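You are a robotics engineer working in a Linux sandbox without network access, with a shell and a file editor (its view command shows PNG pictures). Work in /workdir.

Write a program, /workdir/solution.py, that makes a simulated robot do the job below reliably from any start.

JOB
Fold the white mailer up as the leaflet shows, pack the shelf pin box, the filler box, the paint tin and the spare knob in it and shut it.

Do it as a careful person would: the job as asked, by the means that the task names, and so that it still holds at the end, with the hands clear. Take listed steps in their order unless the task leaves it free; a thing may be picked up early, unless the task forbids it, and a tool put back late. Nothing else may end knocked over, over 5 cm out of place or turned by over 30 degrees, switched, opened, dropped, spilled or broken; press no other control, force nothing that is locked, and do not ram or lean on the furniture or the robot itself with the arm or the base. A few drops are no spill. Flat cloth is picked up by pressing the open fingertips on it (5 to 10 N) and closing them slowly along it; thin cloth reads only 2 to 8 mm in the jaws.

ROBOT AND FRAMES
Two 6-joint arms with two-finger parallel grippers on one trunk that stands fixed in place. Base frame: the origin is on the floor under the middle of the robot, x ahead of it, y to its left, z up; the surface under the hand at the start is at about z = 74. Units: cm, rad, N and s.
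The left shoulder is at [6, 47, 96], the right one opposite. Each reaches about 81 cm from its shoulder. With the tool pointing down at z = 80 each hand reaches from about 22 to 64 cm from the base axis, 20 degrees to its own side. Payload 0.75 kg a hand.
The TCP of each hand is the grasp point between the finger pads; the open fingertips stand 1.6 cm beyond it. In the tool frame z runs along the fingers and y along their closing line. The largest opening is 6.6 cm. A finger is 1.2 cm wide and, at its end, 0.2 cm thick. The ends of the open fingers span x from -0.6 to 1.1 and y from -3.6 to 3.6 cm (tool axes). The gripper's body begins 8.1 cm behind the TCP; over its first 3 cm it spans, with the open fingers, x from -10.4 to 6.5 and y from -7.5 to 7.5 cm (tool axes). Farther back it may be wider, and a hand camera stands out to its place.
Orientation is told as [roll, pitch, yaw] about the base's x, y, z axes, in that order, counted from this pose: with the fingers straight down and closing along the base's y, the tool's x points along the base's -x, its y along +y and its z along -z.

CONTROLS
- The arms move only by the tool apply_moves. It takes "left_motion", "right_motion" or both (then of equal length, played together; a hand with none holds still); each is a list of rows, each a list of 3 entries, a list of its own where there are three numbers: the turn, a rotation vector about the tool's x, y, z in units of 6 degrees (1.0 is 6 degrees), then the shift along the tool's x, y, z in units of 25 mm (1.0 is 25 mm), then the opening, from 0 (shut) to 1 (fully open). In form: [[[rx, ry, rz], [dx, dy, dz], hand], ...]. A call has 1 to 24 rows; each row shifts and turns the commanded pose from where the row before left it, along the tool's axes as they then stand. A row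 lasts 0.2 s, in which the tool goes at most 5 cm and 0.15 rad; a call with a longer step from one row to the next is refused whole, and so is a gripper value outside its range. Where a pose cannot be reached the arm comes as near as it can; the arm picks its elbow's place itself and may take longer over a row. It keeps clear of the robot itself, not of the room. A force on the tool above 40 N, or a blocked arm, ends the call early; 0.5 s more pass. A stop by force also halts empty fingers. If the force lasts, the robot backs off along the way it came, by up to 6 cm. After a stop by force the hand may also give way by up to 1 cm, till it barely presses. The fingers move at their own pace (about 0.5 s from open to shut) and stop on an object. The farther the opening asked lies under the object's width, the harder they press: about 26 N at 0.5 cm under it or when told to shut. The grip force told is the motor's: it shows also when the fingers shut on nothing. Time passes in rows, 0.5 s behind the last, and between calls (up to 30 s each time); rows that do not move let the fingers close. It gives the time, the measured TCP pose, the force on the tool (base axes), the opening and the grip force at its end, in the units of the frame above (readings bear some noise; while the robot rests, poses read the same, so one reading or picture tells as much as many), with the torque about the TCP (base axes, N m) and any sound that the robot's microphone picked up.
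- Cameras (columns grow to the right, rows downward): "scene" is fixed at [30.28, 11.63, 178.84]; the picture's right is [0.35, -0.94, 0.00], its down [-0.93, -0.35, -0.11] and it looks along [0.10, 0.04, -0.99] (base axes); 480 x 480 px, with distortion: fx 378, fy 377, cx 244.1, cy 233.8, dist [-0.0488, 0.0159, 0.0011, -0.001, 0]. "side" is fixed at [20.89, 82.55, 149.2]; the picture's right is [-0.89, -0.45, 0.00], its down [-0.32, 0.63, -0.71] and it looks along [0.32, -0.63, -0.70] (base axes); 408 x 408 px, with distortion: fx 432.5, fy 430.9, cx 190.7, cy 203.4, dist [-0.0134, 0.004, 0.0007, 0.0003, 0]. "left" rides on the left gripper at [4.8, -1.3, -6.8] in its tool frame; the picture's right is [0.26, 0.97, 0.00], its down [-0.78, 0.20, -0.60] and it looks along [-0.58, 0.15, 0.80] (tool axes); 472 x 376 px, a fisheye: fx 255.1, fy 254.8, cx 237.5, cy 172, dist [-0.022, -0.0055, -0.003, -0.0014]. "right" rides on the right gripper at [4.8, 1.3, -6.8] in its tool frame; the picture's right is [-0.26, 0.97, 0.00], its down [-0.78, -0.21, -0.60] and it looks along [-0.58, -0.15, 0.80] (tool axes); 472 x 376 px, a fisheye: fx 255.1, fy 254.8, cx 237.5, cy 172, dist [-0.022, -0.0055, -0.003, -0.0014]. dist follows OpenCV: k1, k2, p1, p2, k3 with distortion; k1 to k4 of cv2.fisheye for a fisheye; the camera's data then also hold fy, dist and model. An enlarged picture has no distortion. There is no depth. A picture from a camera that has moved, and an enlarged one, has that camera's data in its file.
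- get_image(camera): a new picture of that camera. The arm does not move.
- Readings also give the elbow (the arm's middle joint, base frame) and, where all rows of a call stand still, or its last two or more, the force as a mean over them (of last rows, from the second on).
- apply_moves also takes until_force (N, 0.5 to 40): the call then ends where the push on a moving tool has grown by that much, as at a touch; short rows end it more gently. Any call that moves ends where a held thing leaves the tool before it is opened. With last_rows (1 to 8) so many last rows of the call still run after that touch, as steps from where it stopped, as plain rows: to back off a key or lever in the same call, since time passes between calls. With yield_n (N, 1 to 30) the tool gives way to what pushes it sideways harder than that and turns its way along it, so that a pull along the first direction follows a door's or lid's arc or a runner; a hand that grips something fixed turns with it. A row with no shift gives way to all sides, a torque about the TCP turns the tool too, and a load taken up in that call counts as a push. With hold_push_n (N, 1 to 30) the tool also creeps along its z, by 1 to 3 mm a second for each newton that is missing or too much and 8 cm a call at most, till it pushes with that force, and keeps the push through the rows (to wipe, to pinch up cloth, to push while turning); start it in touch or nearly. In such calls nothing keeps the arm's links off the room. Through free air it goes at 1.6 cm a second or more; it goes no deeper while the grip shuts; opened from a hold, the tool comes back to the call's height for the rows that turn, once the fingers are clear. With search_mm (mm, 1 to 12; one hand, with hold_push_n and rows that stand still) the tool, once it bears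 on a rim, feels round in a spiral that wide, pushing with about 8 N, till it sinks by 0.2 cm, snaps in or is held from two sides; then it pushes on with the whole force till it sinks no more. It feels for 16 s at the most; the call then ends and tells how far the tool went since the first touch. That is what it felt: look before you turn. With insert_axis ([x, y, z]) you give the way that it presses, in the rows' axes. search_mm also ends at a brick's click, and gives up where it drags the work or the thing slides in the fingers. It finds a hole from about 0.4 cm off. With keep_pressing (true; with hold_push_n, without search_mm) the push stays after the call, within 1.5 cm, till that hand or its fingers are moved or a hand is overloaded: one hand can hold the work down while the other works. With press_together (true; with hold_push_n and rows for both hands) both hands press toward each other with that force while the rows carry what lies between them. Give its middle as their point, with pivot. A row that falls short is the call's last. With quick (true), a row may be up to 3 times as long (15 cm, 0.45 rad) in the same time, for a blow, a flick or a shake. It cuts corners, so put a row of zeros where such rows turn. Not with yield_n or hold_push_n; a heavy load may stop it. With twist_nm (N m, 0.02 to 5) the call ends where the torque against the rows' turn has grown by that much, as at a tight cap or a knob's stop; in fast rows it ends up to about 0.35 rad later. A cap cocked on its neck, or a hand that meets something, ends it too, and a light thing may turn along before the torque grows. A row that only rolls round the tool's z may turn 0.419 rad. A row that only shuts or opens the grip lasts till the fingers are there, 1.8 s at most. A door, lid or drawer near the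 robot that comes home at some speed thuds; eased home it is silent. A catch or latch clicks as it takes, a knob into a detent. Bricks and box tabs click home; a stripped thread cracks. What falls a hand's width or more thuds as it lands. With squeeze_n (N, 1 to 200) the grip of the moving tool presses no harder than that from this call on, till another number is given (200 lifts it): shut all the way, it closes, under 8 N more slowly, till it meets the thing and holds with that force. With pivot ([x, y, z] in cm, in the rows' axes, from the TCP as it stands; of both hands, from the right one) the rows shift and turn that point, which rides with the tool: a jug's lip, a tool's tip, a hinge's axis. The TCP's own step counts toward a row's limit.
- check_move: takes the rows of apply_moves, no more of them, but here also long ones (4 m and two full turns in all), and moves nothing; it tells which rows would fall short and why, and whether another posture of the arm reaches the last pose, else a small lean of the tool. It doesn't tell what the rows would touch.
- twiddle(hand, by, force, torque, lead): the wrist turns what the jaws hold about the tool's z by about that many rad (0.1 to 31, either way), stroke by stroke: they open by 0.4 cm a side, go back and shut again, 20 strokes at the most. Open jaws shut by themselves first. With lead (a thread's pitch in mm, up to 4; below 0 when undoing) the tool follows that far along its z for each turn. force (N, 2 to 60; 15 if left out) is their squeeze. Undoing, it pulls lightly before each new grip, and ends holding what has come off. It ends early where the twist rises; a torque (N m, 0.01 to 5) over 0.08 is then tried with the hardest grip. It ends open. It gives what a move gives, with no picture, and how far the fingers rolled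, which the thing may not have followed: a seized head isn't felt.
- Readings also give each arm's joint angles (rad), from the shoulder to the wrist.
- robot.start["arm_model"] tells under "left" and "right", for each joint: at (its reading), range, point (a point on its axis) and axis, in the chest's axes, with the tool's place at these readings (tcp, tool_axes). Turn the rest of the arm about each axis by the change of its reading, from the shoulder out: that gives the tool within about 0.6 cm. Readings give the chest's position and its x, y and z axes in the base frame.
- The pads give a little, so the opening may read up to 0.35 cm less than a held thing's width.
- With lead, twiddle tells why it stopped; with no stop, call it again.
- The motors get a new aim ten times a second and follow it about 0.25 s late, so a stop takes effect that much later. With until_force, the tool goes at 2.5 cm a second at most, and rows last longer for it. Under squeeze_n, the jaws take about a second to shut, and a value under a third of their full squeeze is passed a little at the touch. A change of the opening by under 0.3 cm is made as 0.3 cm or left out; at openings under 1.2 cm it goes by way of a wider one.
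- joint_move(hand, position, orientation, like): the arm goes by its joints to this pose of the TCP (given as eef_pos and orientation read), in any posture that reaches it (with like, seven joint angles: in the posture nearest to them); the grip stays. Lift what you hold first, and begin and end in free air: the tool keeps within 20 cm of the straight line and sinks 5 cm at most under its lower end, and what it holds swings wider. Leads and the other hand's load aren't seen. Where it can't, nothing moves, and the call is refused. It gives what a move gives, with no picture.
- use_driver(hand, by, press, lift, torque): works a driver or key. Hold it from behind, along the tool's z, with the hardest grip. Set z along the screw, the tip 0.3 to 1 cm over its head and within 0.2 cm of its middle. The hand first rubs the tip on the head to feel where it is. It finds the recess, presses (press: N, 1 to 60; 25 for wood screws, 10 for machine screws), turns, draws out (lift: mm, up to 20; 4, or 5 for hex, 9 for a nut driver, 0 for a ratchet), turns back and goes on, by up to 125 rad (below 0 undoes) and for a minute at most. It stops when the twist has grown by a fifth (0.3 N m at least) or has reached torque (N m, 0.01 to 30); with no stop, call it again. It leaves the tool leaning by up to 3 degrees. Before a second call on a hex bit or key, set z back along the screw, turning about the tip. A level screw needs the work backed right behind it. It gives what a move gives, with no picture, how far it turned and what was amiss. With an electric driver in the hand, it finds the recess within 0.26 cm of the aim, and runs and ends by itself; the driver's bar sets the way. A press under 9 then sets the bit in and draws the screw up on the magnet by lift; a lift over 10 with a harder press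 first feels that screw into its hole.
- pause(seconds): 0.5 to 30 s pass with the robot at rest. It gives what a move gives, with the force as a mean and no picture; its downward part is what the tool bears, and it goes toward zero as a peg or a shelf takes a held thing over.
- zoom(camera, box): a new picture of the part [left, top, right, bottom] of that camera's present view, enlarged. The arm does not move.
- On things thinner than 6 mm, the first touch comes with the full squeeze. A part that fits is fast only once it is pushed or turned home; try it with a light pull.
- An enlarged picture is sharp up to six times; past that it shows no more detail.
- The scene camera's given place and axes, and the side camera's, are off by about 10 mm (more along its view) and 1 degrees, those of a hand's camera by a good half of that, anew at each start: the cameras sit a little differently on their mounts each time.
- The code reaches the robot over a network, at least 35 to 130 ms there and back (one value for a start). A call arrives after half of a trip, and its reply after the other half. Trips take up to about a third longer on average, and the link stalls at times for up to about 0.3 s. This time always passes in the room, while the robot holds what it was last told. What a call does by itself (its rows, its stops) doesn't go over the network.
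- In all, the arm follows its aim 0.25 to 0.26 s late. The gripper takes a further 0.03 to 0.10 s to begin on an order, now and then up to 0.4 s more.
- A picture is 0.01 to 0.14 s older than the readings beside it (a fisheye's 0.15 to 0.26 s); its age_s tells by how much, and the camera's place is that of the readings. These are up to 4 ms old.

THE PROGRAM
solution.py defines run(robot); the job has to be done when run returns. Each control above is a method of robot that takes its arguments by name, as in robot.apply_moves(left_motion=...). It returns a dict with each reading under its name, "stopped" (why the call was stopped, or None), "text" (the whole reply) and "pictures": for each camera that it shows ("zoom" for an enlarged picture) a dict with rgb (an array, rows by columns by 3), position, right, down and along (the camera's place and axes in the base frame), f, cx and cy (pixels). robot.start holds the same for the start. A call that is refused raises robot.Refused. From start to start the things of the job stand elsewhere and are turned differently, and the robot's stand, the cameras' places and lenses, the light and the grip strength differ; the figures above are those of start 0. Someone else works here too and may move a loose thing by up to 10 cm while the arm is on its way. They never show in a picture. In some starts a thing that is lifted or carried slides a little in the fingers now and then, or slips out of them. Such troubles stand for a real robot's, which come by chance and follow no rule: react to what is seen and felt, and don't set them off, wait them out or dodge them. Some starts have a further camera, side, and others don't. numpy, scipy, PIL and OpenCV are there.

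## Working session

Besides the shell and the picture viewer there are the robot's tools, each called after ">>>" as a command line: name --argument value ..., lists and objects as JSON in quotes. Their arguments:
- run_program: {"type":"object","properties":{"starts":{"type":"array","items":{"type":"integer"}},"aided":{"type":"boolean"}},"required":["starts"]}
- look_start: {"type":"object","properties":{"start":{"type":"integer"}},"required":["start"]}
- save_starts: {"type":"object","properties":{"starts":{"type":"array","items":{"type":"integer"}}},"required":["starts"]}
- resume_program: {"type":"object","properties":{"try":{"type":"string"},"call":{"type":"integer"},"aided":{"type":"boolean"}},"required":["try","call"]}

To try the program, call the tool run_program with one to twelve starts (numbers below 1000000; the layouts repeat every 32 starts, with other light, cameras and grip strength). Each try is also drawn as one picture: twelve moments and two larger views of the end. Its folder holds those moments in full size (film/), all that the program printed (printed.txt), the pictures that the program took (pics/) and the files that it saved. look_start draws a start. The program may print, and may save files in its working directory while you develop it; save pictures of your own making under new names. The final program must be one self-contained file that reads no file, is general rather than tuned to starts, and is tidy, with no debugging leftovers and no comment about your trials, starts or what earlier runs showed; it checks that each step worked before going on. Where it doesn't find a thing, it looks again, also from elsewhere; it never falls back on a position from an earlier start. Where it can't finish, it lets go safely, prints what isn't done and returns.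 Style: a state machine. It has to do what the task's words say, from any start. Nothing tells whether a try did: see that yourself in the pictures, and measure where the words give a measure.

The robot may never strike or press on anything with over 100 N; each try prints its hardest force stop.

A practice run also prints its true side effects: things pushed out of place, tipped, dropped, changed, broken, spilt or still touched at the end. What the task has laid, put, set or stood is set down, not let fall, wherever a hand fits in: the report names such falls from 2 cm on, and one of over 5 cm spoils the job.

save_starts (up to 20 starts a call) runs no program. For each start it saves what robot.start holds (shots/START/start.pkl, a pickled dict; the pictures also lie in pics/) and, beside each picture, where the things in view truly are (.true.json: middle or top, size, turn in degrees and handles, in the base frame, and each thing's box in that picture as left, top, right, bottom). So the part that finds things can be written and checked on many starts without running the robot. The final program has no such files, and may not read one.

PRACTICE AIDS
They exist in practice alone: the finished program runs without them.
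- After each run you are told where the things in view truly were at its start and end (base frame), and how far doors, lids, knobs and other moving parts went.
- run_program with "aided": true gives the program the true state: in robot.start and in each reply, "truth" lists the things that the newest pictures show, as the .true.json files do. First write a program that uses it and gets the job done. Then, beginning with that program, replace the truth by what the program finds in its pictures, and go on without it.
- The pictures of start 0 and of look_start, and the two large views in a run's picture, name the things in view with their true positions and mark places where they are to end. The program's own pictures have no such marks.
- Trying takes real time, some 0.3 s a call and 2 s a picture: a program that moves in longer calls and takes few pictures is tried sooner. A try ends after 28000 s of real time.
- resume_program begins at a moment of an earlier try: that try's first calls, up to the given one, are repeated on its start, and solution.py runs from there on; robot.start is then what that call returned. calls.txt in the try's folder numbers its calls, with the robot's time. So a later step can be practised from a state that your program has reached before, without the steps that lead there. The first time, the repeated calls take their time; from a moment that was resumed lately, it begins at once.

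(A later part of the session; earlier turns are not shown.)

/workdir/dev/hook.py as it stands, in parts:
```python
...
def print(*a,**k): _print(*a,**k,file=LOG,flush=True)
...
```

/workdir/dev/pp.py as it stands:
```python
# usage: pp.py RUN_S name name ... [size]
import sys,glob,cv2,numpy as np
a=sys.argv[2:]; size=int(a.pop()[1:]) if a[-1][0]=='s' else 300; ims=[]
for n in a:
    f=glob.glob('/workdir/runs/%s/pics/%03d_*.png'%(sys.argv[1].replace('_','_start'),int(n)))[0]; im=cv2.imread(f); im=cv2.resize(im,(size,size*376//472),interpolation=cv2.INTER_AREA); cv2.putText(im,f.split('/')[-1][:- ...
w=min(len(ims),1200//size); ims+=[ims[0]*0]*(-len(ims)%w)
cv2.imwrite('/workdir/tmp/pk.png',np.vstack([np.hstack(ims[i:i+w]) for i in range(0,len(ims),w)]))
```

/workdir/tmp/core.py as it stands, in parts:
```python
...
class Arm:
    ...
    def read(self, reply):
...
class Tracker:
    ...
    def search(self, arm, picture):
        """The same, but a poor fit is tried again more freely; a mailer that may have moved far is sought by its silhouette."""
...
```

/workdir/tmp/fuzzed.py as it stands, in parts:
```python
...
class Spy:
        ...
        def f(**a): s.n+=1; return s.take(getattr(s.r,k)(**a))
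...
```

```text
truly, at the start (base frame, cm): white mailer middle [43.3, 39.6, 74.1], turned -79.0 degrees; shelf pin box middle [44.0, 0.3, 75.4], turned -28.0 degrees; white mailer inside top [43.7, 39.7, 74.3], turned -79.0 degrees; filler box middle [50.1, -4.4, 75.3], turned 55.0 degrees; paint tin middle [38.9, -7.8, 75.5], turned -32.0 degrees; spare knob middle [45.1, -12.1, 75.5], turned -32.0 degrees; white mailer front wall middle [35.2, 38.0, 74.1], turned to 0.0 degrees (shut 90.0, open 0.0); white mailer right front ear middle [37.3, 27.4, 74.1], turned to -0.0 degrees (shut 90.0, open 0.0); white mailer left front ear middle [33.2, 48.7, 74.1], turned to -0.0 degrees (shut 90.0, open 0.0); white mailer right outer wall middle [45.5, 28.1, 74.1], turned to -0.0 degrees (shut 90.0, open 0.0); white mailer left outer wall middle [41.1, 51.1, 74.1], turned to -0.0 degrees (shut 90.0, open 0.0); white mailer back wall middle [51.5, 41.2, 74.1], turned to -0.0 degrees (shut 90.0, open 0.0); white mailer right wall top middle [46.1, 24.9, 74.1], turned to 0.0 degrees (shut 90.0, open 0.0); white mailer left wall top middle [40.5, 54.3, 74.1], turned to 0.0 degrees (shut 90.0, open 0.0); white mailer right back ear middle [53.4, 30.5, 74.1], turned to 0.0 degrees (shut 90.0, open 0.0); white mailer right inner wall middle [46.7, 21.8, 74.1], turned to 0.0 degrees (shut 90.0, open 0.0)
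truly, at the end (base frame, cm): white mailer middle [47.3, 21.9, 74.2], turned -21.0 degrees; shelf pin box middle [51.8, 20.8, 75.8], turned 72.0 degrees; white mailer inside top [47.5, 22.3, 74.3], turned -21.0 degrees; filler box middle [43.4, 23.9, 75.2], turned -113.0 degrees; paint tin middle [48.9, 24.4, 75.4], turned 89.0 degrees; spare knob middle [48.7, 20.9, 75.4], turned 75.0 degrees; white mailer left wall top middle [39.4, 25.0, 79.9], turned to 94.1 degrees (shut 90.0, open 0.0); white mailer left back ear middle [40.4, 27.7, 76.9], turned to 89.5 degrees (shut 90.0, open 0.0); white mailer left lid wing middle [40.2, 24.7, 77.6], turned to 90.7 degrees (shut 90.0, open 0.0); white mailer left outer wall middle [39.1, 25.1, 77.1], turned to 89.5 degrees (shut 90.0, open 0.0); white mailer left inner wall middle [39.7, 24.8, 77.1], turned to 85.2 degrees (shut 90.0, open 0.0); white mailer back wall middle [49.2, 26.9, 77.1], turned to 91.2 degrees (shut 90.0, open 0.0); white mailer lid middle [47.4, 22.0, 79.7], turned to 91.2 degrees (shut 90.0, open 0.0); white mailer left front ear middle [38.3, 22.1, 76.9], turned to 89.7 degrees (shut 90.0, open 0.0); white mailer right wall top middle [55.3, 18.9, 79.9], turned to 94.9 degrees (shut 90.0, open 0.0); white mailer tuck flap middle [45.5, 17.1, 77.0], turned to 88.4 degrees (shut 90.0, open 0.0)
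truly, parts that move: white mailer front wall turns from 90 (shut) to 0 (open) degrees: 0 at the start, 0 to 141.9 on the way, 89.2 at the end; white mailer right front ear turns from 90 (shut) to 0 (open) degrees: -0 at the start, -14.8 to 150.1 on the way, 89.5 at the end; white mailer left front ear turns from 90 (shut) to 0 (open) degrees: -0 at the start, -14.9 to 160.9 on the way, 89.7 at the end; white mailer right outer wall turns from 90 (shut) to 0 (open) degrees: -0 at the start, -0.3 to 90.5 on the way, 89.5 at the end; white mailer left outer wall turns from 90 (shut) to 0 (open) degrees: -0 at the start, -0.5 to 90.4 on the way, 89.5 at the end; white mailer back wall turns from 90 (shut) to 0 (open) degrees: -0 at the start, -0.4 to 138.7 on the way, 91.2 at the end; white mailer right wall top turns from 90 (shut) to 0 (open) degrees: 0 at the start, -0.1 to 99.4 on the way, 94.9 at the end; white mailer left wall top turns from 90 (shut) to 0 (open) degrees: 0 at the start, -0.4 to 98.8 on the way, 94.1 at the end
Trouble while packing the things: stopped in row 1 (left hand): the force on the tool passed its limit at 40 N (the readings are from after the stop); the commanded pose is now the measured one
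The mailer is folded, packed and shut.
```

```bash
cd /workdir && cp solution.py keep/solution_102.py && cp -r src keep/src_102; grep -c "tuck flap: the mailer is not\|wings: the mailer is not" runs/10[01]_*/printed.txt runs/09[0-9]_*/printed.txt | grep -v ":0" | tr '\n' ' '; echo; ls runs/102_start165/pics | grep png | tail -34 | tr '\n' ' '; echo; ls runs/102_start166/pics | grep png | tail -48 | tr '\n' ' '; echo;  ls runs/102_start162/pics | grep png | tail -18 | tr '\n' ' '; echo; ls runs/102_start158/pics | grep png | tail -34 | tr '\n' ' '
```

```text
runs/100_start134/printed.txt:1 runs/100_start142/printed.txt:2 runs/101_start144/printed.txt:1 runs/101_start145/printed.txt:1 runs/101_start148/printed.txt:1 runs/101_start149/printed.txt:1 runs/101_start150/printed.txt:1 runs/101_start153/printed.txt:1 
445_left.png 453_left.png 461_left.png 472_left.png 479_left.png 483_left.png 490_left.png 500_right.png 518_left.png 527_left.png 539_left.png 546_left.png 553_right.png 565_left.png 575_left.png 579_left.png 586_left.png 593_left.png 601_left.png 606_right.png 617_left.png 628_left.png 632_left.png 638_left.png 646_left.png 653_left.png 657_left.png 669_left.png 672_left.png 676_left.png 689_left.png 692_left.png 698_left.png 704_left.png 
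383_left.png 386_left.png 389_right.png 398_left.png 417_left.png 422_right.png 428_left.png 437_left.png 447_right.png 464_left.png 472_left.png 481_left.png 489_left.png 493_right.png 507_left.png 518_left.png 527_left.png 530_left.png 535_right.png 539_left.png 542_left.png 548_left.png 555_left.png 563_left.png 570_left.png 578_left.png 586_left.png 592_right.png 600_left.png 610_left.png 615_left.png 621_left.png 629_left.png 637_left.png 643_right.png 655_left.png 665_left.png 670_left.png 677_left.png 683_left.png 690_left.png 694_left.png 706_left.png 710_left.png 722_left.png 725_left.png 731_left.png 738_left.png 
604_left.png 612_left.png 617_right.png 626_left.png 637_left.png 641_left.png 647_left.png 654_left.png 661_left.png 664_left.png 671_left.png 675_left.png 685_left.png 690_left.png 702_left.png 705_left.png 711_left.png 718_left.png 
464_left.png 475_left.png 484_right.png 499_left.png 508_left.png 518_right.png 532_left.png 544_left.png 554_right.png 562_left.png 573_left.png 578_left.png 590_left.png 595_right.png 604_left.png 611_left.png 620_left.png 628_left.png 634_right.png 644_left.png 654_left.png 659_left.png 666_left.png 673_left.png 679_left.png 683_left.png 690_left.png 694_left.png 705_left.png 709_left.png 723_left.png 726_left.png 732_left.png 740_left.png 
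```

```bash
cd /workdir && python dev/pp.py 102_165 575 579 617 672 s280 && cp tmp/pk.png tmp/a.png && python dev/pp.py 102_166 481 489 518 527 530 539 542 563 s280 && cp tmp/pk.png tmp/b.png && python dev/pp.py 102_162 647 654 661 664 671 675 685 690 s280 && python -c "
import cv2,numpy as np
cv2.imwrite('tmp/pk.png',np.vstack([cv2.imread('tmp/%s.png'%k) for k in ('a','b','pk')]))"; cat src/78_lid.py
```

```text
# ---------------------------------------------------------------- the lid

TUCKED = 68     # a lid that stays down so far has its tuck behind the front wall
CURLED = 130    # the tuck's angle on its way there


class Closer(Packer):

    def tuck_strokes(self, angles):
        lid, tuck = angles['lid'], angles['tuck']
        grips = [on_panel('tuck', (slant / 16, 24.2), slanted(1, 1, slant)) for slant in (0, -15, 15, -30, 30)]
        return self.bend_strokes(angles, 'tuck', grips, ['lid', 'tuck'], [(lid, tuck), (-9, 109)], [(lid, 66)], (lid, 62), 5)

    def crease_strokes(self, angles, n):
        """Breaks a wing's stiff crease in a pinch, which also keeps the mailer from turning under the holding hand."""
        wing, sx = 'wing ' + n, SIGN[n]
        grips = [on_panel(wing, (sx * (11 - slant / 60), 17.2 + slant / 110), slanted(sx, 1, slant)) for slant in (0, 15, 30, 45)]
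        return self.bend_strokes(angles, wing, grips, [wing], [(angles[wing],), (62,)], [(34,)], (33,), 4.5, holds=self.holds(angles, n))

    def wing_strokes(self, angles, n, top=161):
        """Pushes a wing round by its foot, where the lid gives least, until it lies almost on the lid."""
        wing, sx = 'wing ' + n, SIGN[n]
        path = through([wing, 'lid'], [(angles[wing], angles['lid']), (angles[wing] + 20, angles['lid'] + 5), (top, angles['lid'] - 5)], 9)
        shapes, turned = [{**angles, **step} for step in path], np.array([step[wing] for step in path])
        ways = [(first, last, roll) for first, last in (((45, 30), (50, -35)), ((60, 20), (55, -25))) for roll in (-90, -45, 0, 45, 90)]
        return [push_stroke(wing, (sx * 11.5, 16), shapes, turning(first, last, roll, sx, turned / top),
                            max((turned < 80).sum() - 1, 0), rest={wing: sprung_back(top - 5), 'lid': angles['lid']},
                            holds=self.holds(angles, n))
                for first, last, roll in ways]

    def fork(self, shape):
        """The lean, the gap and the place of the front finger of a hand that has the lid and its tuck between its fingertips."""
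        moves = placed(shape)
        front, back = apply(moves[INDEX['tuck']], [(0, 25.4, 0)])[0], apply(moves[INDEX['lid']], [(0, 17.9, 0)])[0]
        slope = np.arctan2(front[2] - back[2], back[1] - front[1])
        lean = min(slope, 25 * DEG)
        return lean, min(OPEN, np.linalg.norm(back - front) + slope - lean), front

    def shut_strokes(self, angles):
        """Curls the tuck in and brings it down behind the front wall; then the back finger alone presses the lid home."""
        lid = angles['lid']
        path = through(['lid', 'tuck'], [(lid, angles['tuck']), (np.clip(lid, 12, 48), 100), (np.clip(lid, 22, 48), CURLED), (74, CURLED)], 4)
        shapes = [{**angles, **step} for step in path]
        steps = [self.fork(shape) for shape in shapes]
        press = [(74, steps[-1][0] / DEG, steps[-1][1]), (75, -12, 4.4), (75, -2, OPEN), (90, 0, OPEN)]
        if lid > TUCKED:
            shapes, steps, press = [], [], [(65, 0, OPEN), (90, 0, OPEN)]
        pauses = [3, len(steps) // 2, len(steps) - 4, len(steps) + 1] if steps else []
        for step in through(['lid', 'lean', 'gap'], press, 4)[1:]:
            shapes.append({**angles, 'lid': step['lid'], 'tuck': 90 + (90 - step['lid']) * .65})
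            back = apply(placed(shapes[-1])[INDEX['lid']], [(0, 17.9, 0)])[0]
            steps.append((step['lean'] * DEG, step['gap'], back - spin(0, -step['lean'] * DEG)[:, 1] * step['gap']))
        strokes = []
        for aside, flip in itertools.product(np.array([0, -20, 20]) * DEG, (np.eye(4), FLIP)):
            poses = [pose(spin(0, -lean), front) @ pose(spin(1, aside) @ DOWN, (0, gap / 2, .5 * abs(aside))) @ flip for lean, gap, front in steps]
            strokes.append(Stroke([poses[0] @ shift(z=-4), *poses], [OPEN] + [step[1] for step in steps], [angles] + shapes,
                                  ('lid', 'tuck', 'front'), pauses=pauses))
        return strokes

    def back_up(self, stroke):
        """Sets the right hand's fingertips behind the back wall for the stroke, if they can get there."""
        arm, box = self.right, self.box
        stroke.holds = np.array([pose(leaning(lean, azimuth, roll), (0, 5.8, 4))
                                 for azimuth in (90, 65, 115) for lean in (55, 65, 45) for roll in (0, -90, 90)])
        T = self.best_hold(stroke, box.frame, 0)
        if T is None:
            stroke.holds = None
            return
        self.travel(self.left, box.frame @ stroke.poses[0], OPEN, stroke.wrist)
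        self.travel(arm, box.frame @ shift(0, 5, 2) @ T, OPEN, 1)
        box.look(arm)
        self.holding = True
        self.trace(arm, [shift(0, 4, 2) @ T, T], 0, speed=1)

    def shut(self, stroke):
        """Tells whether the finger went all the way down with the lid, and the lid is seen to stay there."""
        arm = self.left
        if 22 < self.box.angles['lid'] <= TUCKED:    # curling the tuck of a half-shut lid would push the mailer away
            self.back_up(stroke)
        self.reach(arm, stroke)
        self.undertake({'lid': 90, 'tuck': 88}, {'lid': 78, 'tuck': 99}, {'lid': 48, 'tuck': 58})
        for part in np.split(np.arange(len(stroke.poses)), stroke.pauses):
            arm.settle()
            self.trace(arm, stroke.poses[part], stroke.gaps[part], speed=.7, squeeze_n=8)
            self.note('shut %.0f/%.0f' % (stroke.shapes[part[-1]]['lid'], stroke.shapes[part[-1]]['tuck']))
        arm.follow([arm.aim] * 4, push=np.linspace(.25, 1, 4) * np.clip(26 - arm.force[2], 4, 18))
        self.note('pressed')
        home = self.box.hand(arm)[2, 3] < stroke.poses[-1, 2, 3] + .95
        arm.push = 0.
        arm.line(shift(z=8) @ arm.aimed_pose())
        self.release()
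        self.check(arm, 6, hidden=['tuck'])
        return home and self.box.angles['lid'] > 85 and self.box.doubt['lid'] < 5

    def ridge_strokes(self, angles, n):
        """Sets the ends of the shut fingers down across the inner edge of a closed side's top."""
        turns = [spin(0, along * DEG) @ spin(1, -SIGN[n] * inward * DEG) @ DOWN for along in (0, -20, 20) for inward in (8, 18, 30)]
        return [Stroke([shift(z=z) @ T for z in (5, 1, 0)], [OPEN, 0, 0], angles, ('lid', *side_names(n)))
                for R in turns for T in both_ways(pose(R, (SIGN[n] * 8.4, 0, 6.1)))]

    def press(self, stroke):
        arm = self.left
        self.reach(arm, stroke)
        self.trace(arm, stroke.poses[1:2], 0)
        arm.settle()
        self.trace(arm, stroke.poses[2:], push=13, speed=.3)
        self.note('ridge')
        arm.push = 0.
        self.trace(arm, stroke.poses[:1])
```

View /workdir/tmp/pk.png

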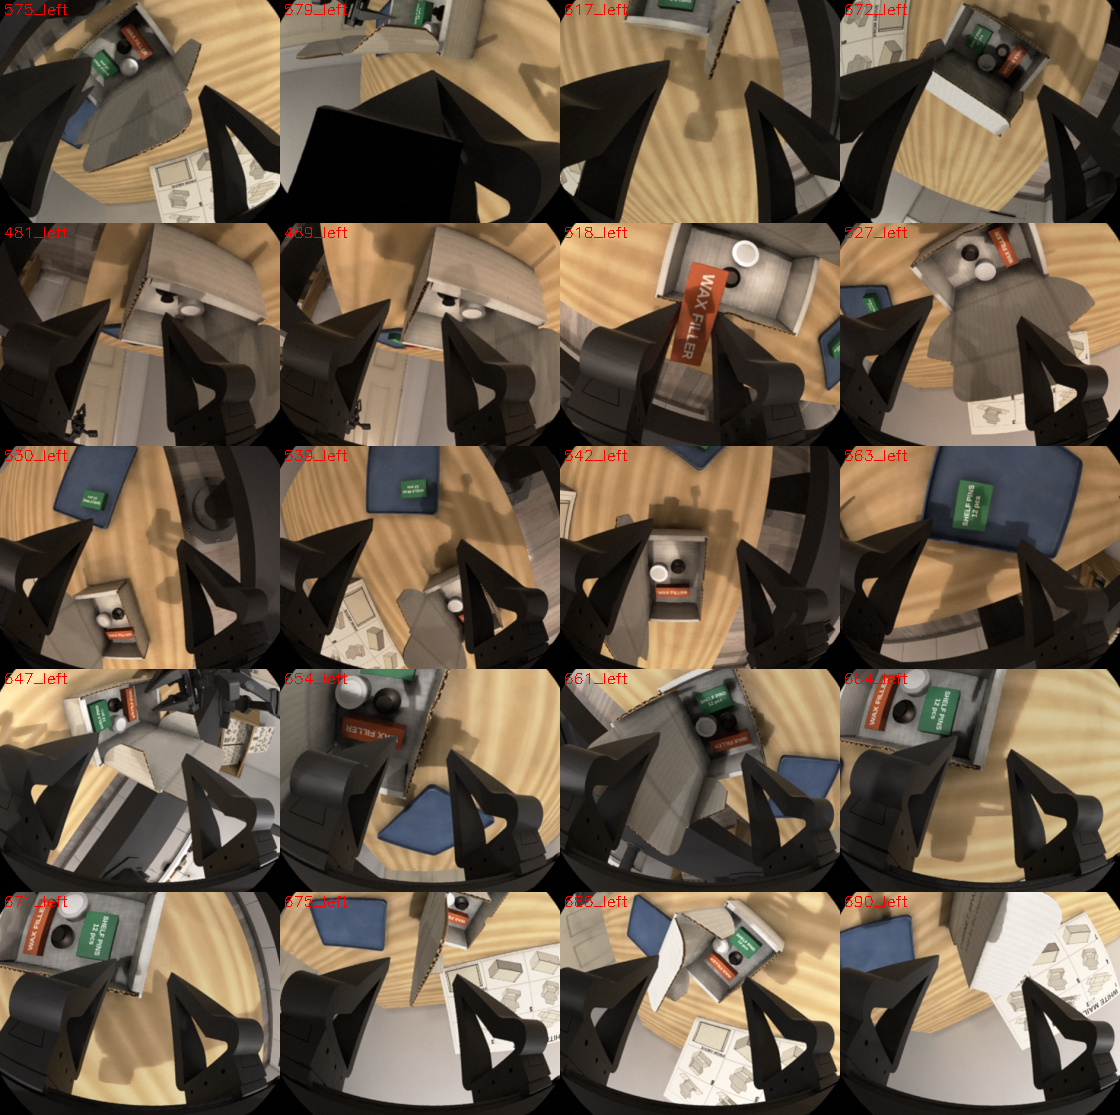

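```bash
cd /workdir && python dev/pp.py 102_166 570 578 586 600 610 621 629 637 665 677 690 710 s280; python - <<'E'
import glob,re
d='/workdir/runs/102_start166'; L=open(d+'/calls.txt').read().splitlines(); calls=[int(l.split()[0]) for l in L if re.search('get_image|zoom',l)]
pics=sorted(int(f.split('/')[-1].split('_')[0]) for f in glob.glob(d+'/pics/*.png') if '/000_' not in f); m=dict(zip(pics,calls))
print(' | '.join(L[m[518]-1:m[527]]))
print(' | '.join(L[m[570]-1:m[586]]))
E
```

```text
464 924.4 s get_image | 465 926.0 s apply_moves | 466 928.2 s apply_moves | 467 929.0 s apply_moves | 468 930.2 s apply_moves | 469 931.0 s joint_move | 470 932.5 s apply_moves | 471 937.2 s apply_moves | 472 938.3 s pause | 473 938.4 s get_image
515 1006.0 s get_image | 516 1007.6 s apply_moves | 517 1009.8 s apply_moves | 518 1011.0 s apply_moves | 519 1012.6 s apply_moves | 520 1015.1 s apply_moves | 521 1018.4 s apply_moves | 522 1019.4 s pause | 523 1019.5 s get_image | 524 1021.5 s apply_moves | 525 1024.1 s apply_moves | 526 1027.7 s apply_moves | 527 1030.0 s apply_moves | 528 1031.2 s apply_moves | 529 1032.3 s pause | 530 1032.4 s get_image
```

View /workdir/tmp/pk.png

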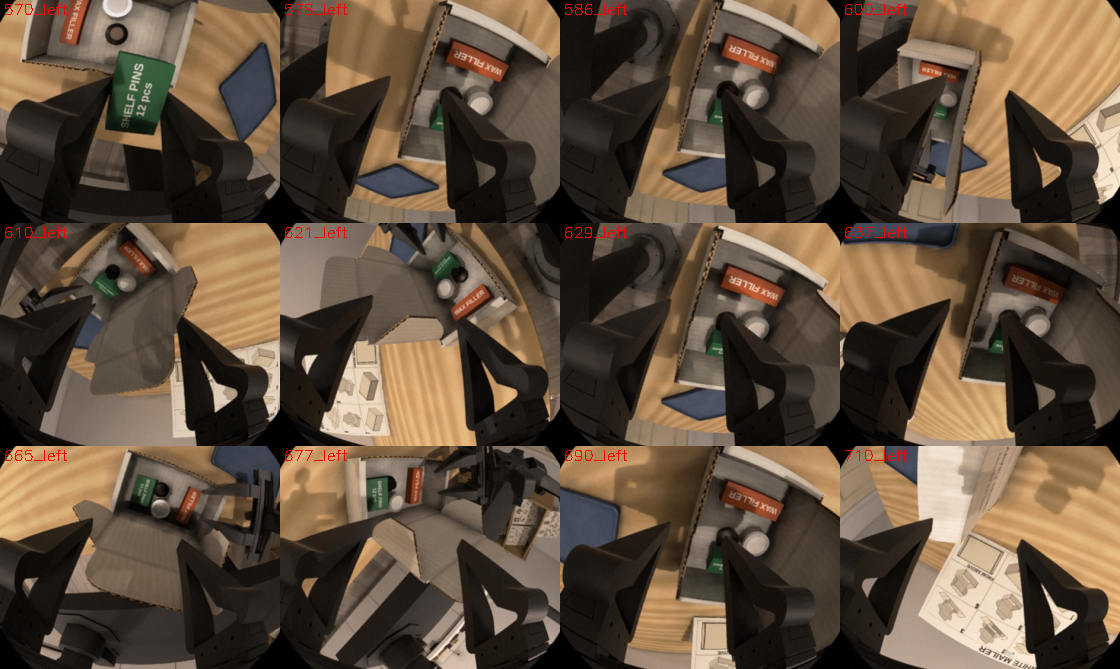

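>>> run_program --starts '[167,168,169,170,171,172,173,174,175,176,177,178]'

```text
start 167: the program ran to its end; ended at 1079 s after 569 calls; force stops 0; side effects: none; picture: runs/103_start167/film.png
truly, at the start (base frame, cm): white mailer middle [41.6, 24.2, 74.1], turned 36.0 degrees; shelf pin box middle [44.5, -9.5, 75.4], turned -107.0 degrees; white mailer inside top [41.3, 24.6, 74.3], turned 36.0 degrees; filler box middle [40.9, -16.4, 75.3], turned -24.0 degrees; paint tin middle [35.5, -6.0, 75.5], turned -111.0 degrees; spare knob middle [32.4, -12.8, 75.5], turned -111.0 degrees; shallow blue tray middle [38.6, -11.2, 74.7], turned -111.0 degrees; white mailer left outer wall middle [32.1, 17.3, 74.1], turned to -0.0 degrees (shut 90.0, open 0.0); white mailer left back ear middle [28.0, 24.4, 74.1], turned to 0.0 degrees (shut 90.0, open 0.0); white mailer back wall middle [36.7, 30.9, 74.1], turned to -0.0 degrees (shut 90.0, open 0.0); white mailer left wall top middle [29.5, 15.4, 74.1], turned to 0.0 degrees (shut 90.0, open 0.0); white mailer left front ear middle [37.7, 11.2, 74.1], turned to -0.0 degrees (shut 90.0, open 0.0); white mailer left inner wall middle [26.9, 13.5, 74.1], turned to 0.0 degrees (shut 90.0, open 0.0); white mailer front wall middle [46.5, 17.6, 74.1], turned to 0.0 degrees (shut 90.0, open 0.0); white mailer left lid wing middle [23.9, 31.7, 74.1], turned to 0.0 degrees (shut 90.0, open 0.0); white mailer lid middle [31.8, 37.5, 74.1], turned to -0.0 degrees (shut 90.0, open 0.0)
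truly, at the end (base frame, cm): white mailer middle [32.3, 37.1, 74.1], turned 89.0 degrees; shelf pin box middle [45.0, -9.2, 75.4], turned -110.0 degrees; white mailer inside top [31.9, 37.1, 74.3], turned 89.0 degrees; filler box middle [53.9, 5.8, 74.9], turned 62.0 degrees; paint tin middle [29.7, 35.8, 75.4], turned -166.0 degrees; spare knob middle [33.1, 36.5, 75.4], turned 74.0 degrees; white mailer tuck flap middle [26.8, 37.1, 93.0], turned to -0.0 degrees (shut 90.0, open 0.0); white mailer right lid wing middle [26.9, 46.9, 85.3], turned to -0.0 degrees (shut 90.0, open 0.0); white mailer lid middle [26.8, 37.1, 85.2], turned to -0.1 degrees (shut 90.0, open 0.0); white mailer right wall top middle [32.4, 45.6, 80.0], turned to 80.6 degrees (shut 90.0, open 0.0); white mailer right front ear middle [35.4, 45.6, 76.9], turned to 89.5 degrees (shut 90.0, open 0.0); white mailer right inner wall middle [32.4, 45.2, 77.2], turned to 98.6 degrees (shut 90.0, open 0.0); white mailer right outer wall middle [32.4, 45.9, 77.1], turned to 89.6 degrees (shut 90.0, open 0.0); white mailer right back ear middle [29.3, 45.6, 76.9], turned to 89.5 degrees (shut 90.0, open 0.0); white mailer left lid wing middle [26.8, 27.3, 85.3], turned to 1.1 degrees (shut 90.0, open 0.0); white mailer front wall middle [37.7, 37.0, 77.0], turned to 89.5 degrees (shut 90.0, open 0.0)
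truly, parts that move: white mailer left outer wall turns from 90 (shut) to 0 (open) degrees: -0 at the start, -0 to 90.4 on the way, 89.5 at the end; white mailer left back ear turns from 90 (shut) to 0 (open) degrees: 0 at the start, -1.4 to 154.2 on the way, 89.5 at the end; white mailer back wall turns from 90 (shut) to 0 (open) degrees: -0 at the start, -0.4 to 138.7 on the way, 89.6 at the end; white mailer left wall top turns from 90 (shut) to 0 (open) degrees: 0 at the start, -0.1 to 99.4 on the way, 94 at the end; white mailer left front ear turns from 90 (shut) to 0 (open) degrees: -0 at the start, -13.1 to 158.1 on the way, 89.5 at the end; white mailer left inner wall turns from 90 (shut) to 0 (open) degrees: 0 at the start, 0 to 110 on the way, 85.3 at the end; white mailer front wall turns from 90 (shut) to 0 (open) degrees: 0 at the start, 0 to 141 on the way, 89.5 at the end; white mailer left lid wing turns from 90 (shut) to 0 (open) degrees: 0 at the start, 0 to 1.4 on the way, 1.1 at the end
Trouble while packing the things: the filler box is not between the fingers
Giving up after too many tries (filler box). Not done: packing the things; folding the lid's wings; folding the tuck flap; shutting the lid; pressing the sides home.

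start 168: the program ran to its end; ended at 1291 s after 667 calls; force stops 0; side effects: none; picture: runs/103_start168/film.png
truly, at the start (base frame, cm): white mailer middle [49.5, 31.0, 74.1], turned -164.0 degrees; shelf pin box middle [41.3, -11.2, 75.4], turned 92.0 degrees; white mailer inside top [49.6, 30.6, 74.3], turned -164.0 degrees; filler box middle [42.4, -3.5, 75.3], turned 175.0 degrees; paint tin middle [50.9, -11.5, 75.5], turned 88.0 degrees; spare knob middle [51.6, -4.0, 75.5], turned 88.0 degrees; white mailer right outer wall middle [38.2, 27.8, 74.1], turned to -0.0 degrees (shut 90.0, open 0.0); white mailer right front ear middle [36.8, 35.9, 74.1], turned to -0.0 degrees (shut 90.0, open 0.0); shallow blue tray middle [46.2, -7.6, 74.7], turned 88.0 degrees; white mailer right wall top middle [35.1, 27.0, 74.1], turned to -0.0 degrees (shut 90.0, open 0.0); white mailer front wall middle [47.3, 39.0, 74.1], turned to 0.0 degrees (shut 90.0, open 0.0); white mailer right back ear middle [41.2, 20.2, 74.1], turned to 0.0 degrees (shut 90.0, open 0.0); white mailer back wall middle [51.7, 23.0, 74.1], turned to -0.0 degrees (shut 90.0, open 0.0); white mailer right inner wall middle [32.0, 26.1, 74.1], turned to -0.0 degrees (shut 90.0, open 0.0); white mailer left outer wall middle [60.8, 34.1, 74.1], turned to -0.0 degrees (shut 90.0, open 0.0); white mailer right lid wing middle [44.5, 12.5, 74.1], turned to 0.0 degrees (shut 90.0, open 0.0)
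truly, at the end (base frame, cm): white mailer middle [45.2, 15.8, 74.2], turned 138.0 degrees; shelf pin box middle [41.9, 18.2, 75.3], turned -133.0 degrees; white mailer inside top [44.9, 15.5, 74.3], turned 138.0 degrees; filler box middle [48.3, 13.4, 75.2], turned 48.0 degrees; paint tin middle [43.5, 13.9, 75.4], turned -77.0 degrees; spare knob middle [46.1, 17.2, 75.4], turned 59.0 degrees; white mailer right wall top middle [38.8, 21.5, 79.9], turned to 93.2 degrees (shut 90.0, open 0.0); white mailer right front ear middle [40.9, 23.8, 76.9], turned to 89.5 degrees (shut 90.0, open 0.0); white mailer right outer wall middle [38.6, 21.7, 77.1], turned to 89.5 degrees (shut 90.0, open 0.0); white mailer right lid wing middle [39.4, 20.9, 77.6], turned to 89.3 degrees (shut 90.0, open 0.0); white mailer right inner wall middle [39.1, 21.2, 77.1], turned to 86.1 degrees (shut 90.0, open 0.0); white mailer front wall middle [48.8, 19.9, 77.0], turned to 89.2 degrees (shut 90.0, open 0.0); white mailer tuck flap middle [48.6, 19.6, 77.0], turned to 88.4 degrees (shut 90.0, open 0.0); white mailer lid middle [45.2, 15.8, 79.7], turned to 91.2 degrees (shut 90.0, open 0.0)
truly, parts that move: white mailer right outer wall turns from 90 (shut) to 0 (open) degrees: -0 at the start, -0 to 90.5 on the way, 89.5 at the end; white mailer right front ear turns from 90 (shut) to 0 (open) degrees: -0 at the start, -8.9 to 152.9 on the way, 89.5 at the end; white mailer right wall top turns from 90 (shut) to 0 (open) degrees: -0 at the start, -0.5 to 98.7 on the way, 93.2 at the end; white mailer front wall turns from 90 (shut) to 0 (open) degrees: 0 at the start, 0 to 139.3 on the way, 89.2 at the end; white mailer right back ear turns from 90 (shut) to 0 (open) degrees: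 0 at the start, -5.4 to 158.1 on the way, 89.5 at the end; white mailer back wall turns from 90 (shut) to 0 (open) degrees: -0 at the start, -0.2 to 138.3 on the way, 91.3 at the end; white mailer right inner wall turns from 90 (shut) to 0 (open) degrees: -0 at the start, -0.3 to 101.8 on the way, 86.1 at the end; white mailer left outer wall turns from 90 (shut) to 0 (open) degrees: -0 at the start, -0 to 90.4 on the way, 89.6 at the end
Trouble while folding the tuck flap: the mailer is not where it was expected
The mailer is folded, packed and shut.

start 169: the program ran to its end; ended at 1461 s after 730 calls; force stops 0; side effects: none; picture: runs/103_start169/film.png
truly, at the start (base frame, cm): white mailer middle [46.1, 20.5, 74.1], turned -67.0 degrees; shelf pin box middle [47.5, -12.7, 75.4], turned -14.0 degrees; white mailer inside top [46.5, 20.6, 74.3], turned -67.0 degrees; filler box middle [54.6, -15.8, 75.3], turned 69.0 degrees; paint tin middle [44.5, -21.8, 75.5], turned -18.0 degrees; spare knob middle [51.6, -24.5, 75.5], turned -18.0 degrees; shallow blue tray middle [49.5, -18.4, 74.7], turned -18.0 degrees; white mailer front wall middle [38.5, 17.2, 74.1], turned to 0.0 degrees (shut 90.0, open 0.0); white mailer right front ear middle [42.8, 7.3, 74.1], turned to -0.0 degrees (shut 90.0, open 0.0); white mailer right inner wall middle [53.2, 3.8, 74.1], turned to 0.0 degrees (shut 90.0, open 0.0); white mailer left front ear middle [34.3, 27.3, 74.1], turned to -0.0 degrees (shut 90.0, open 0.0); white mailer right wall top middle [52.0, 6.7, 74.1], turned to 0.0 degrees (shut 90.0, open 0.0); white mailer right outer wall middle [50.7, 9.7, 74.1], turned to -0.0 degrees (shut 90.0, open 0.0); white mailer left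 outer wall middle [41.5, 31.3, 74.1], turned to -0.0 degrees (shut 90.0, open 0.0); white mailer left wall top middle [40.2, 34.3, 74.1], turned to 0.0 degrees (shut 90.0, open 0.0); white mailer back wall middle [53.7, 23.7, 74.1], turned to -0.0 degrees (shut 90.0, open 0.0)
truly, at the end (base frame, cm): white mailer middle [47.9, 13.1, 74.2], turned -48.0 degrees; shelf pin box middle [50.7, 10.3, 75.3], turned 43.0 degrees; white mailer inside top [48.2, 13.3, 74.3], turned -48.0 degrees; filler box middle [45.2, 17.0, 75.2], turned 42.0 degrees; paint tin middle [49.7, 15.9, 75.4], turned 3.0 degrees; spare knob middle [46.2, 12.3, 75.4], turned -21.0 degrees; white mailer left wall top middle [42.2, 19.4, 79.9], turned to 93.2 degrees (shut 90.0, open 0.0); white mailer left back ear middle [44.4, 21.4, 76.9], turned to 89.5 degrees (shut 90.0, open 0.0); white mailer left outer wall middle [42.0, 19.6, 77.1], turned to 89.5 degrees (shut 90.0, open 0.0); white mailer left lid wing middle [43.0, 18.7, 77.6], turned to 96.2 degrees (shut 90.0, open 0.0); white mailer left inner wall middle [42.5, 19.1, 77.1], turned to 86.1 degrees (shut 90.0, open 0.0); white mailer left front ear middle [39.9, 17.3, 76.9], turned to 89.5 degrees (shut 90.0, open 0.0); shallow blue tray middle [49.5, -18.4, 74.7], turned -18.0 degrees; white mailer lid middle [47.9, 13.1, 79.7], turned to 91.2 degrees (shut 90.0, open 0.0); white mailer back wall middle [51.9, 16.7, 77.1], turned to 91.2 degrees (shut 90.0, open 0.0)
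truly, parts that move: white mailer front wall turns from 90 (shut) to 0 (open) degrees: 0 at the start, 0 to 139.7 on the way, 89.2 at the end; white mailer right front ear turns from 90 (shut) to 0 (open) degrees: -0 at the start, -8.2 to 153 on the way, 89.5 at the end; white mailer right inner wall turns from 90 (shut) to 0 (open) degrees: 0 at the start, 0 to 108.3 on the way, 85.4 at the end; white mailer left front ear turns from 90 (shut) to 0 (open) degrees: -0 at the start, -9.3 to 159.4 on the way, 89.5 at the end; white mailer right wall top turns from 90 (shut) to 0 (open) degrees: 0 at the start, -0.1 to 99.6 on the way, 95 at the end; white mailer right outer wall turns from 90 (shut) to 0 (open) degrees: -0 at the start, -0.6 to 90.4 on the way, 89.6 at the end; white mailer left outer wall turns from 90 (shut) to 0 (open) degrees: -0 at the start, -1.8 to 90.5 on the way, 89.5 at the end; white mailer left wall top turns from 90 (shut) to 0 (open) degrees: 0 at the start, -0.6 to 99.4 on the way, 93.2 at the end
Trouble while turning the ears in: the mailer is not where it was expected
Trouble while closing the sides: the mailer is not where it was expected
Trouble while folding the lid's wings: the mailer is not where it was expected
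The mailer is folded, packed and shut.

start 170: the program ran to its end; ended at 1250 s after 658 calls; force stops 0; side effects: none; picture: runs/103_start170/film.png
truly, at the start (base frame, cm): white mailer middle [51.5, 25.9, 74.1], turned -1.0 degrees; shelf pin box middle [52.0, -13.5, 75.4], turned 147.0 degrees; white mailer inside top [51.5, 26.3, 74.3], turned -1.0 degrees; filler box middle [46.4, -8.3, 75.3], turned -130.0 degrees; paint tin middle [57.8, -5.9, 75.5], turned 143.0 degrees; spare knob middle [52.1, -1.0, 75.5], turned 143.0 degrees; white mailer left wall top middle [36.6, 26.2, 74.1], turned to -0.0 degrees (shut 90.0, open 0.0); white mailer left outer wall middle [39.8, 26.1, 74.1], turned to -0.0 degrees (shut 90.0, open 0.0); white mailer left inner wall middle [33.4, 26.2, 74.1], turned to -0.0 degrees (shut 90.0, open 0.0); white mailer left back ear middle [40.8, 34.3, 74.1], turned to 0.0 degrees (shut 90.0, open 0.0); white mailer left front ear middle [40.5, 17.9, 74.1], turned to -0.0 degrees (shut 90.0, open 0.0); white mailer left lid wing middle [42.0, 42.6, 74.1], turned to 0.0 degrees (shut 90.0, open 0.0); white mailer back wall middle [51.7, 34.2, 74.1], turned to -0.0 degrees (shut 90.0, open 0.0); white mailer front wall middle [51.4, 17.7, 74.1], turned to 0.0 degrees (shut 90.0, open 0.0); white mailer lid middle [51.8, 42.4, 74.1], turned to -0.0 degrees (shut 90.0, open 0.0); shallow blue tray middle [52.0, -7.5, 74.7], turned 143.0 degrees
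truly, at the end (base frame, cm): white mailer middle [46.7, 21.1, 74.1], turned -40.0 degrees; shelf pin box middle [48.9, 18.4, 75.3], turned -131.0 degrees; white mailer inside top [47.0, 21.4, 74.3], turned -40.0 degrees; filler box middle [43.3, 24.9, 75.2], turned 48.0 degrees; paint tin middle [47.6, 23.5, 75.4], turned -157.0 degrees; spare knob middle [45.2, 20.8, 75.4], turned -97.0 degrees; white mailer left wall top middle [40.3, 26.7, 79.9], turned to 92.9 degrees (shut 90.0, open 0.0); white mailer left back ear middle [42.2, 28.9, 76.9], turned to 89.5 degrees (shut 90.0, open 0.0); white mailer left outer wall middle [40.0, 26.9, 77.1], turned to 89.5 degrees (shut 90.0, open 0.0); white mailer left lid wing middle [41.0, 26.1, 77.6], turned to 92.7 degrees (shut 90.0, open 0.0); white mailer left inner wall middle [40.5, 26.4, 77.1], turned to 86.4 degrees (shut 90.0, open 0.0); white mailer left front ear middle [38.3, 24.3, 76.9], turned to 89.5 degrees (shut 90.0, open 0.0); white mailer lid middle [46.8, 21.1, 79.7], turned to 91.2 degrees (shut 90.0, open 0.0); white mailer back wall middle [50.2, 25.2, 77.1], turned to 91.3 degrees (shut 90.0, open 0.0); white mailer tuck flap middle [43.4, 17.2, 76.9], turned to 88.4 degrees (shut 90.0, open 0.0); white mailer front wall middle [43.2, 17.0, 77.0], turned to 89.1 degrees (shut 90.0, open 0.0)
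truly, parts that move: white mailer left wall top turns from 90 (shut) to 0 (open) degrees: -0 at the start, -0.3 to 99 on the way, 92.9 at the end; white mailer left outer wall turns from 90 (shut) to 0 (open) degrees: -0 at the start, -0 to 90.5 on the way, 89.5 at the end; white mailer left inner wall turns from 90 (shut) to 0 (open) degrees: -0 at the start, -0.1 to 100.8 on the way, 86.4 at the end; white mailer left back ear turns from 90 (shut) to 0 (open) degrees: 0 at the start, -5.9 to 147 on the way, 89.5 at the end; white mailer left front ear turns from 90 (shut) to 0 (open) degrees: -0 at the start, -11.2 to 155.8 on the way, 89.5 at the end; white mailer left lid wing turns from 90 (shut) to 0 (open) degrees: 0 at the start, -0.1 to 158.9 on the way, 92.7 at the end; white mailer back wall turns from 90 (shut) to 0 (open) degrees: -0 at the start, -0.4 to 138.4 on the way, 91.3 at the end; white mailer front wall turns from 90 (shut) to 0 (open) degrees: 0 at the start, 0 to 140.3 on the way, 89.1 at the end
The mailer is folded, packed and shut.

start 171: the program ran to its end; ended at 1278 s after 673 calls; force stops 0; side effects: none; picture: runs/103_start171/film.png
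truly, at the start (base frame, cm): white mailer middle [38.5, 36.0, 74.1], turned -126.0 degrees; shelf pin box middle [33.7, -15.0, 75.4], turned 79.0 degrees; white mailer inside top [38.8, 35.8, 74.3], turned -126.0 degrees; filler box middle [36.4, -7.7, 75.3], turned 162.0 degrees; paint tin middle [43.0, -17.4, 75.5], turned 75.0 degrees; spare knob middle [45.3, -10.2, 75.5], turned 75.0 degrees; white mailer right back ear middle [38.6, 22.5, 74.1], turned to 0.0 degrees (shut 90.0, open 0.0); white mailer right outer wall middle [31.5, 26.6, 74.1], turned to -0.0 degrees (shut 90.0, open 0.0); shallow blue tray middle [39.3, -12.6, 74.7], turned 75.0 degrees; white mailer right wall top middle [29.6, 24.0, 74.1], turned to 0.0 degrees (shut 90.0, open 0.0); white mailer back wall middle [45.2, 31.1, 74.1], turned to -0.0 degrees (shut 90.0, open 0.0); white mailer right inner wall middle [27.7, 21.4, 74.1], turned to 0.0 degrees (shut 90.0, open 0.0); white mailer right lid wing middle [45.9, 18.3, 74.1], turned to 0.0 degrees (shut 90.0, open 0.0); white mailer right front ear middle [25.5, 32.1, 74.1], turned to -0.0 degrees (shut 90.0, open 0.0); white mailer lid middle [51.7, 26.3, 74.1], turned to -0.0 degrees (shut 90.0, open 0.0); white mailer front wall middle [31.8, 40.9, 74.1], turned to 0.0 degrees (shut 90.0, open 0.0)
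truly, at the end (base frame, cm): white mailer middle [43.9, 14.6, 74.1], turned 133.0 degrees; shelf pin box middle [41.7, 17.6, 75.3], turned -136.0 degrees; white mailer inside top [43.6, 14.3, 74.3], turned 133.0 degrees; filler box middle [47.0, 11.5, 75.2], turned 43.0 degrees; paint tin middle [42.2, 12.7, 75.4], turned -178.0 degrees; spare knob middle [46.0, 15.5, 75.4], turned 147.0 degrees; white mailer right wall top middle [38.1, 20.8, 79.9], turned to 94.2 degrees (shut 90.0, open 0.0); white mailer right front ear middle [40.3, 22.9, 76.9], turned to 89.5 degrees (shut 90.0, open 0.0); white mailer right outer wall middle [37.9, 21.0, 77.1], turned to 89.5 degrees (shut 90.0, open 0.0); white mailer right lid wing middle [38.7, 20.1, 77.6], turned to 92.7 degrees (shut 90.0, open 0.0); white mailer right inner wall middle [38.3, 20.5, 77.1], turned to 85.1 degrees (shut 90.0, open 0.0); white mailer right back ear middle [35.9, 18.8, 76.9], turned to 89.5 degrees (shut 90.0, open 0.0); white mailer front wall middle [47.9, 18.3, 77.0], turned to 89.2 degrees (shut 90.0, open 0.0); white mailer tuck flap middle [47.6, 18.0, 77.0], turned to 88.4 degrees (shut 90.0, open 0.0); white mailer lid middle [43.9, 14.5, 79.7], turned to 91.2 degrees (shut 90.0, open 0.0); shallow blue tray middle [39.8, -12.5, 74.7], turned 78.0 degrees
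truly, parts that move: white mailer right back ear turns from 90 (shut) to 0 (open) degrees: 0 at the start, -4.2 to 156.3 on the way, 89.5 at the end; white mailer right outer wall turns from 90 (shut) to 0 (open) degrees: -0 at the start, -0 to 90.5 on the way, 89.5 at the end; white mailer right wall top turns from 90 (shut) to 0 (open) degrees: 0 at the start, -0.4 to 99.3 on the way, 94.2 at the end; white mailer back wall turns from 90 (shut) to 0 (open) degrees: -0 at the start, -0.1 to 137.8 on the way, 91.2 at the end; white mailer right inner wall turns from 90 (shut) to 0 (open) degrees: 0 at the start, -0.2 to 100.6 on the way, 85.1 at the end; white mailer right lid wing turns from 90 (shut) to 0 (open) degrees: 0 at the start, -1.2 to 158.6 on the way, 92.7 at the end; white mailer right front ear turns from 90 (shut) to 0 (open) degrees: -0 at the start, -7.7 to 156.9 on the way, 89.5 at the end; white mailer lid turns from 90 (shut) to 0 (open) degrees: -0 at the start, -4.3 to 91.2 on the way, 91.2 at the end
Trouble while packing the things: stopped in row 4 (right hand): the held thing left the tool; the commanded pose is now the measured one
Trouble while packing the things: the paint tin is not between the fingers
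The mailer is folded, packed and shut.

start 172: the program ran to its end; ended at 1138 s after 612 calls; force stops 0; side effects: none; picture: runs/103_start172/film.png
truly, at the start (base frame, cm): white mailer middle [37.9, 25.6, 74.1], turned -151.0 degrees; shelf pin box middle [34.0, -23.4, 75.4], turned 123.0 degrees; white mailer inside top [38.1, 25.2, 74.3], turned -151.0 degrees; filler box middle [31.0, -16.3, 75.3], turned -154.0 degrees; paint tin middle [42.4, -18.7, 75.5], turned 119.0 degrees; spare knob middle [39.1, -11.9, 75.5], turned 119.0 degrees; shallow blue tray middle [36.4, -17.8, 74.7], turned 119.0 degrees; white mailer right back ear middle [32.4, 13.2, 74.1], turned to 0.0 degrees (shut 90.0, open 0.0); white mailer right lid wing middle [37.4, 6.4, 74.1], turned to 0.0 degrees (shut 90.0, open 0.0); white mailer right outer wall middle [27.7, 19.9, 74.1], turned to -0.0 degrees (shut 90.0, open 0.0); white mailer right wall top middle [24.8, 18.3, 74.1], turned to -0.0 degrees (shut 90.0, open 0.0); white mailer back wall middle [42.0, 18.3, 74.1], turned to -0.0 degrees (shut 90.0, open 0.0); white mailer right inner wall middle [22.1, 16.7, 74.1], turned to -0.0 degrees (shut 90.0, open 0.0); white mailer lid middle [45.9, 11.2, 74.1], turned to -0.0 degrees (shut 90.0, open 0.0); white mailer right front ear middle [24.5, 27.4, 74.1], turned to -0.0 degrees (shut 90.0, open 0.0); white mailer tuck flap middle [49.7, 4.4, 74.1], turned to -0.0 degrees (shut 90.0, open 0.0)
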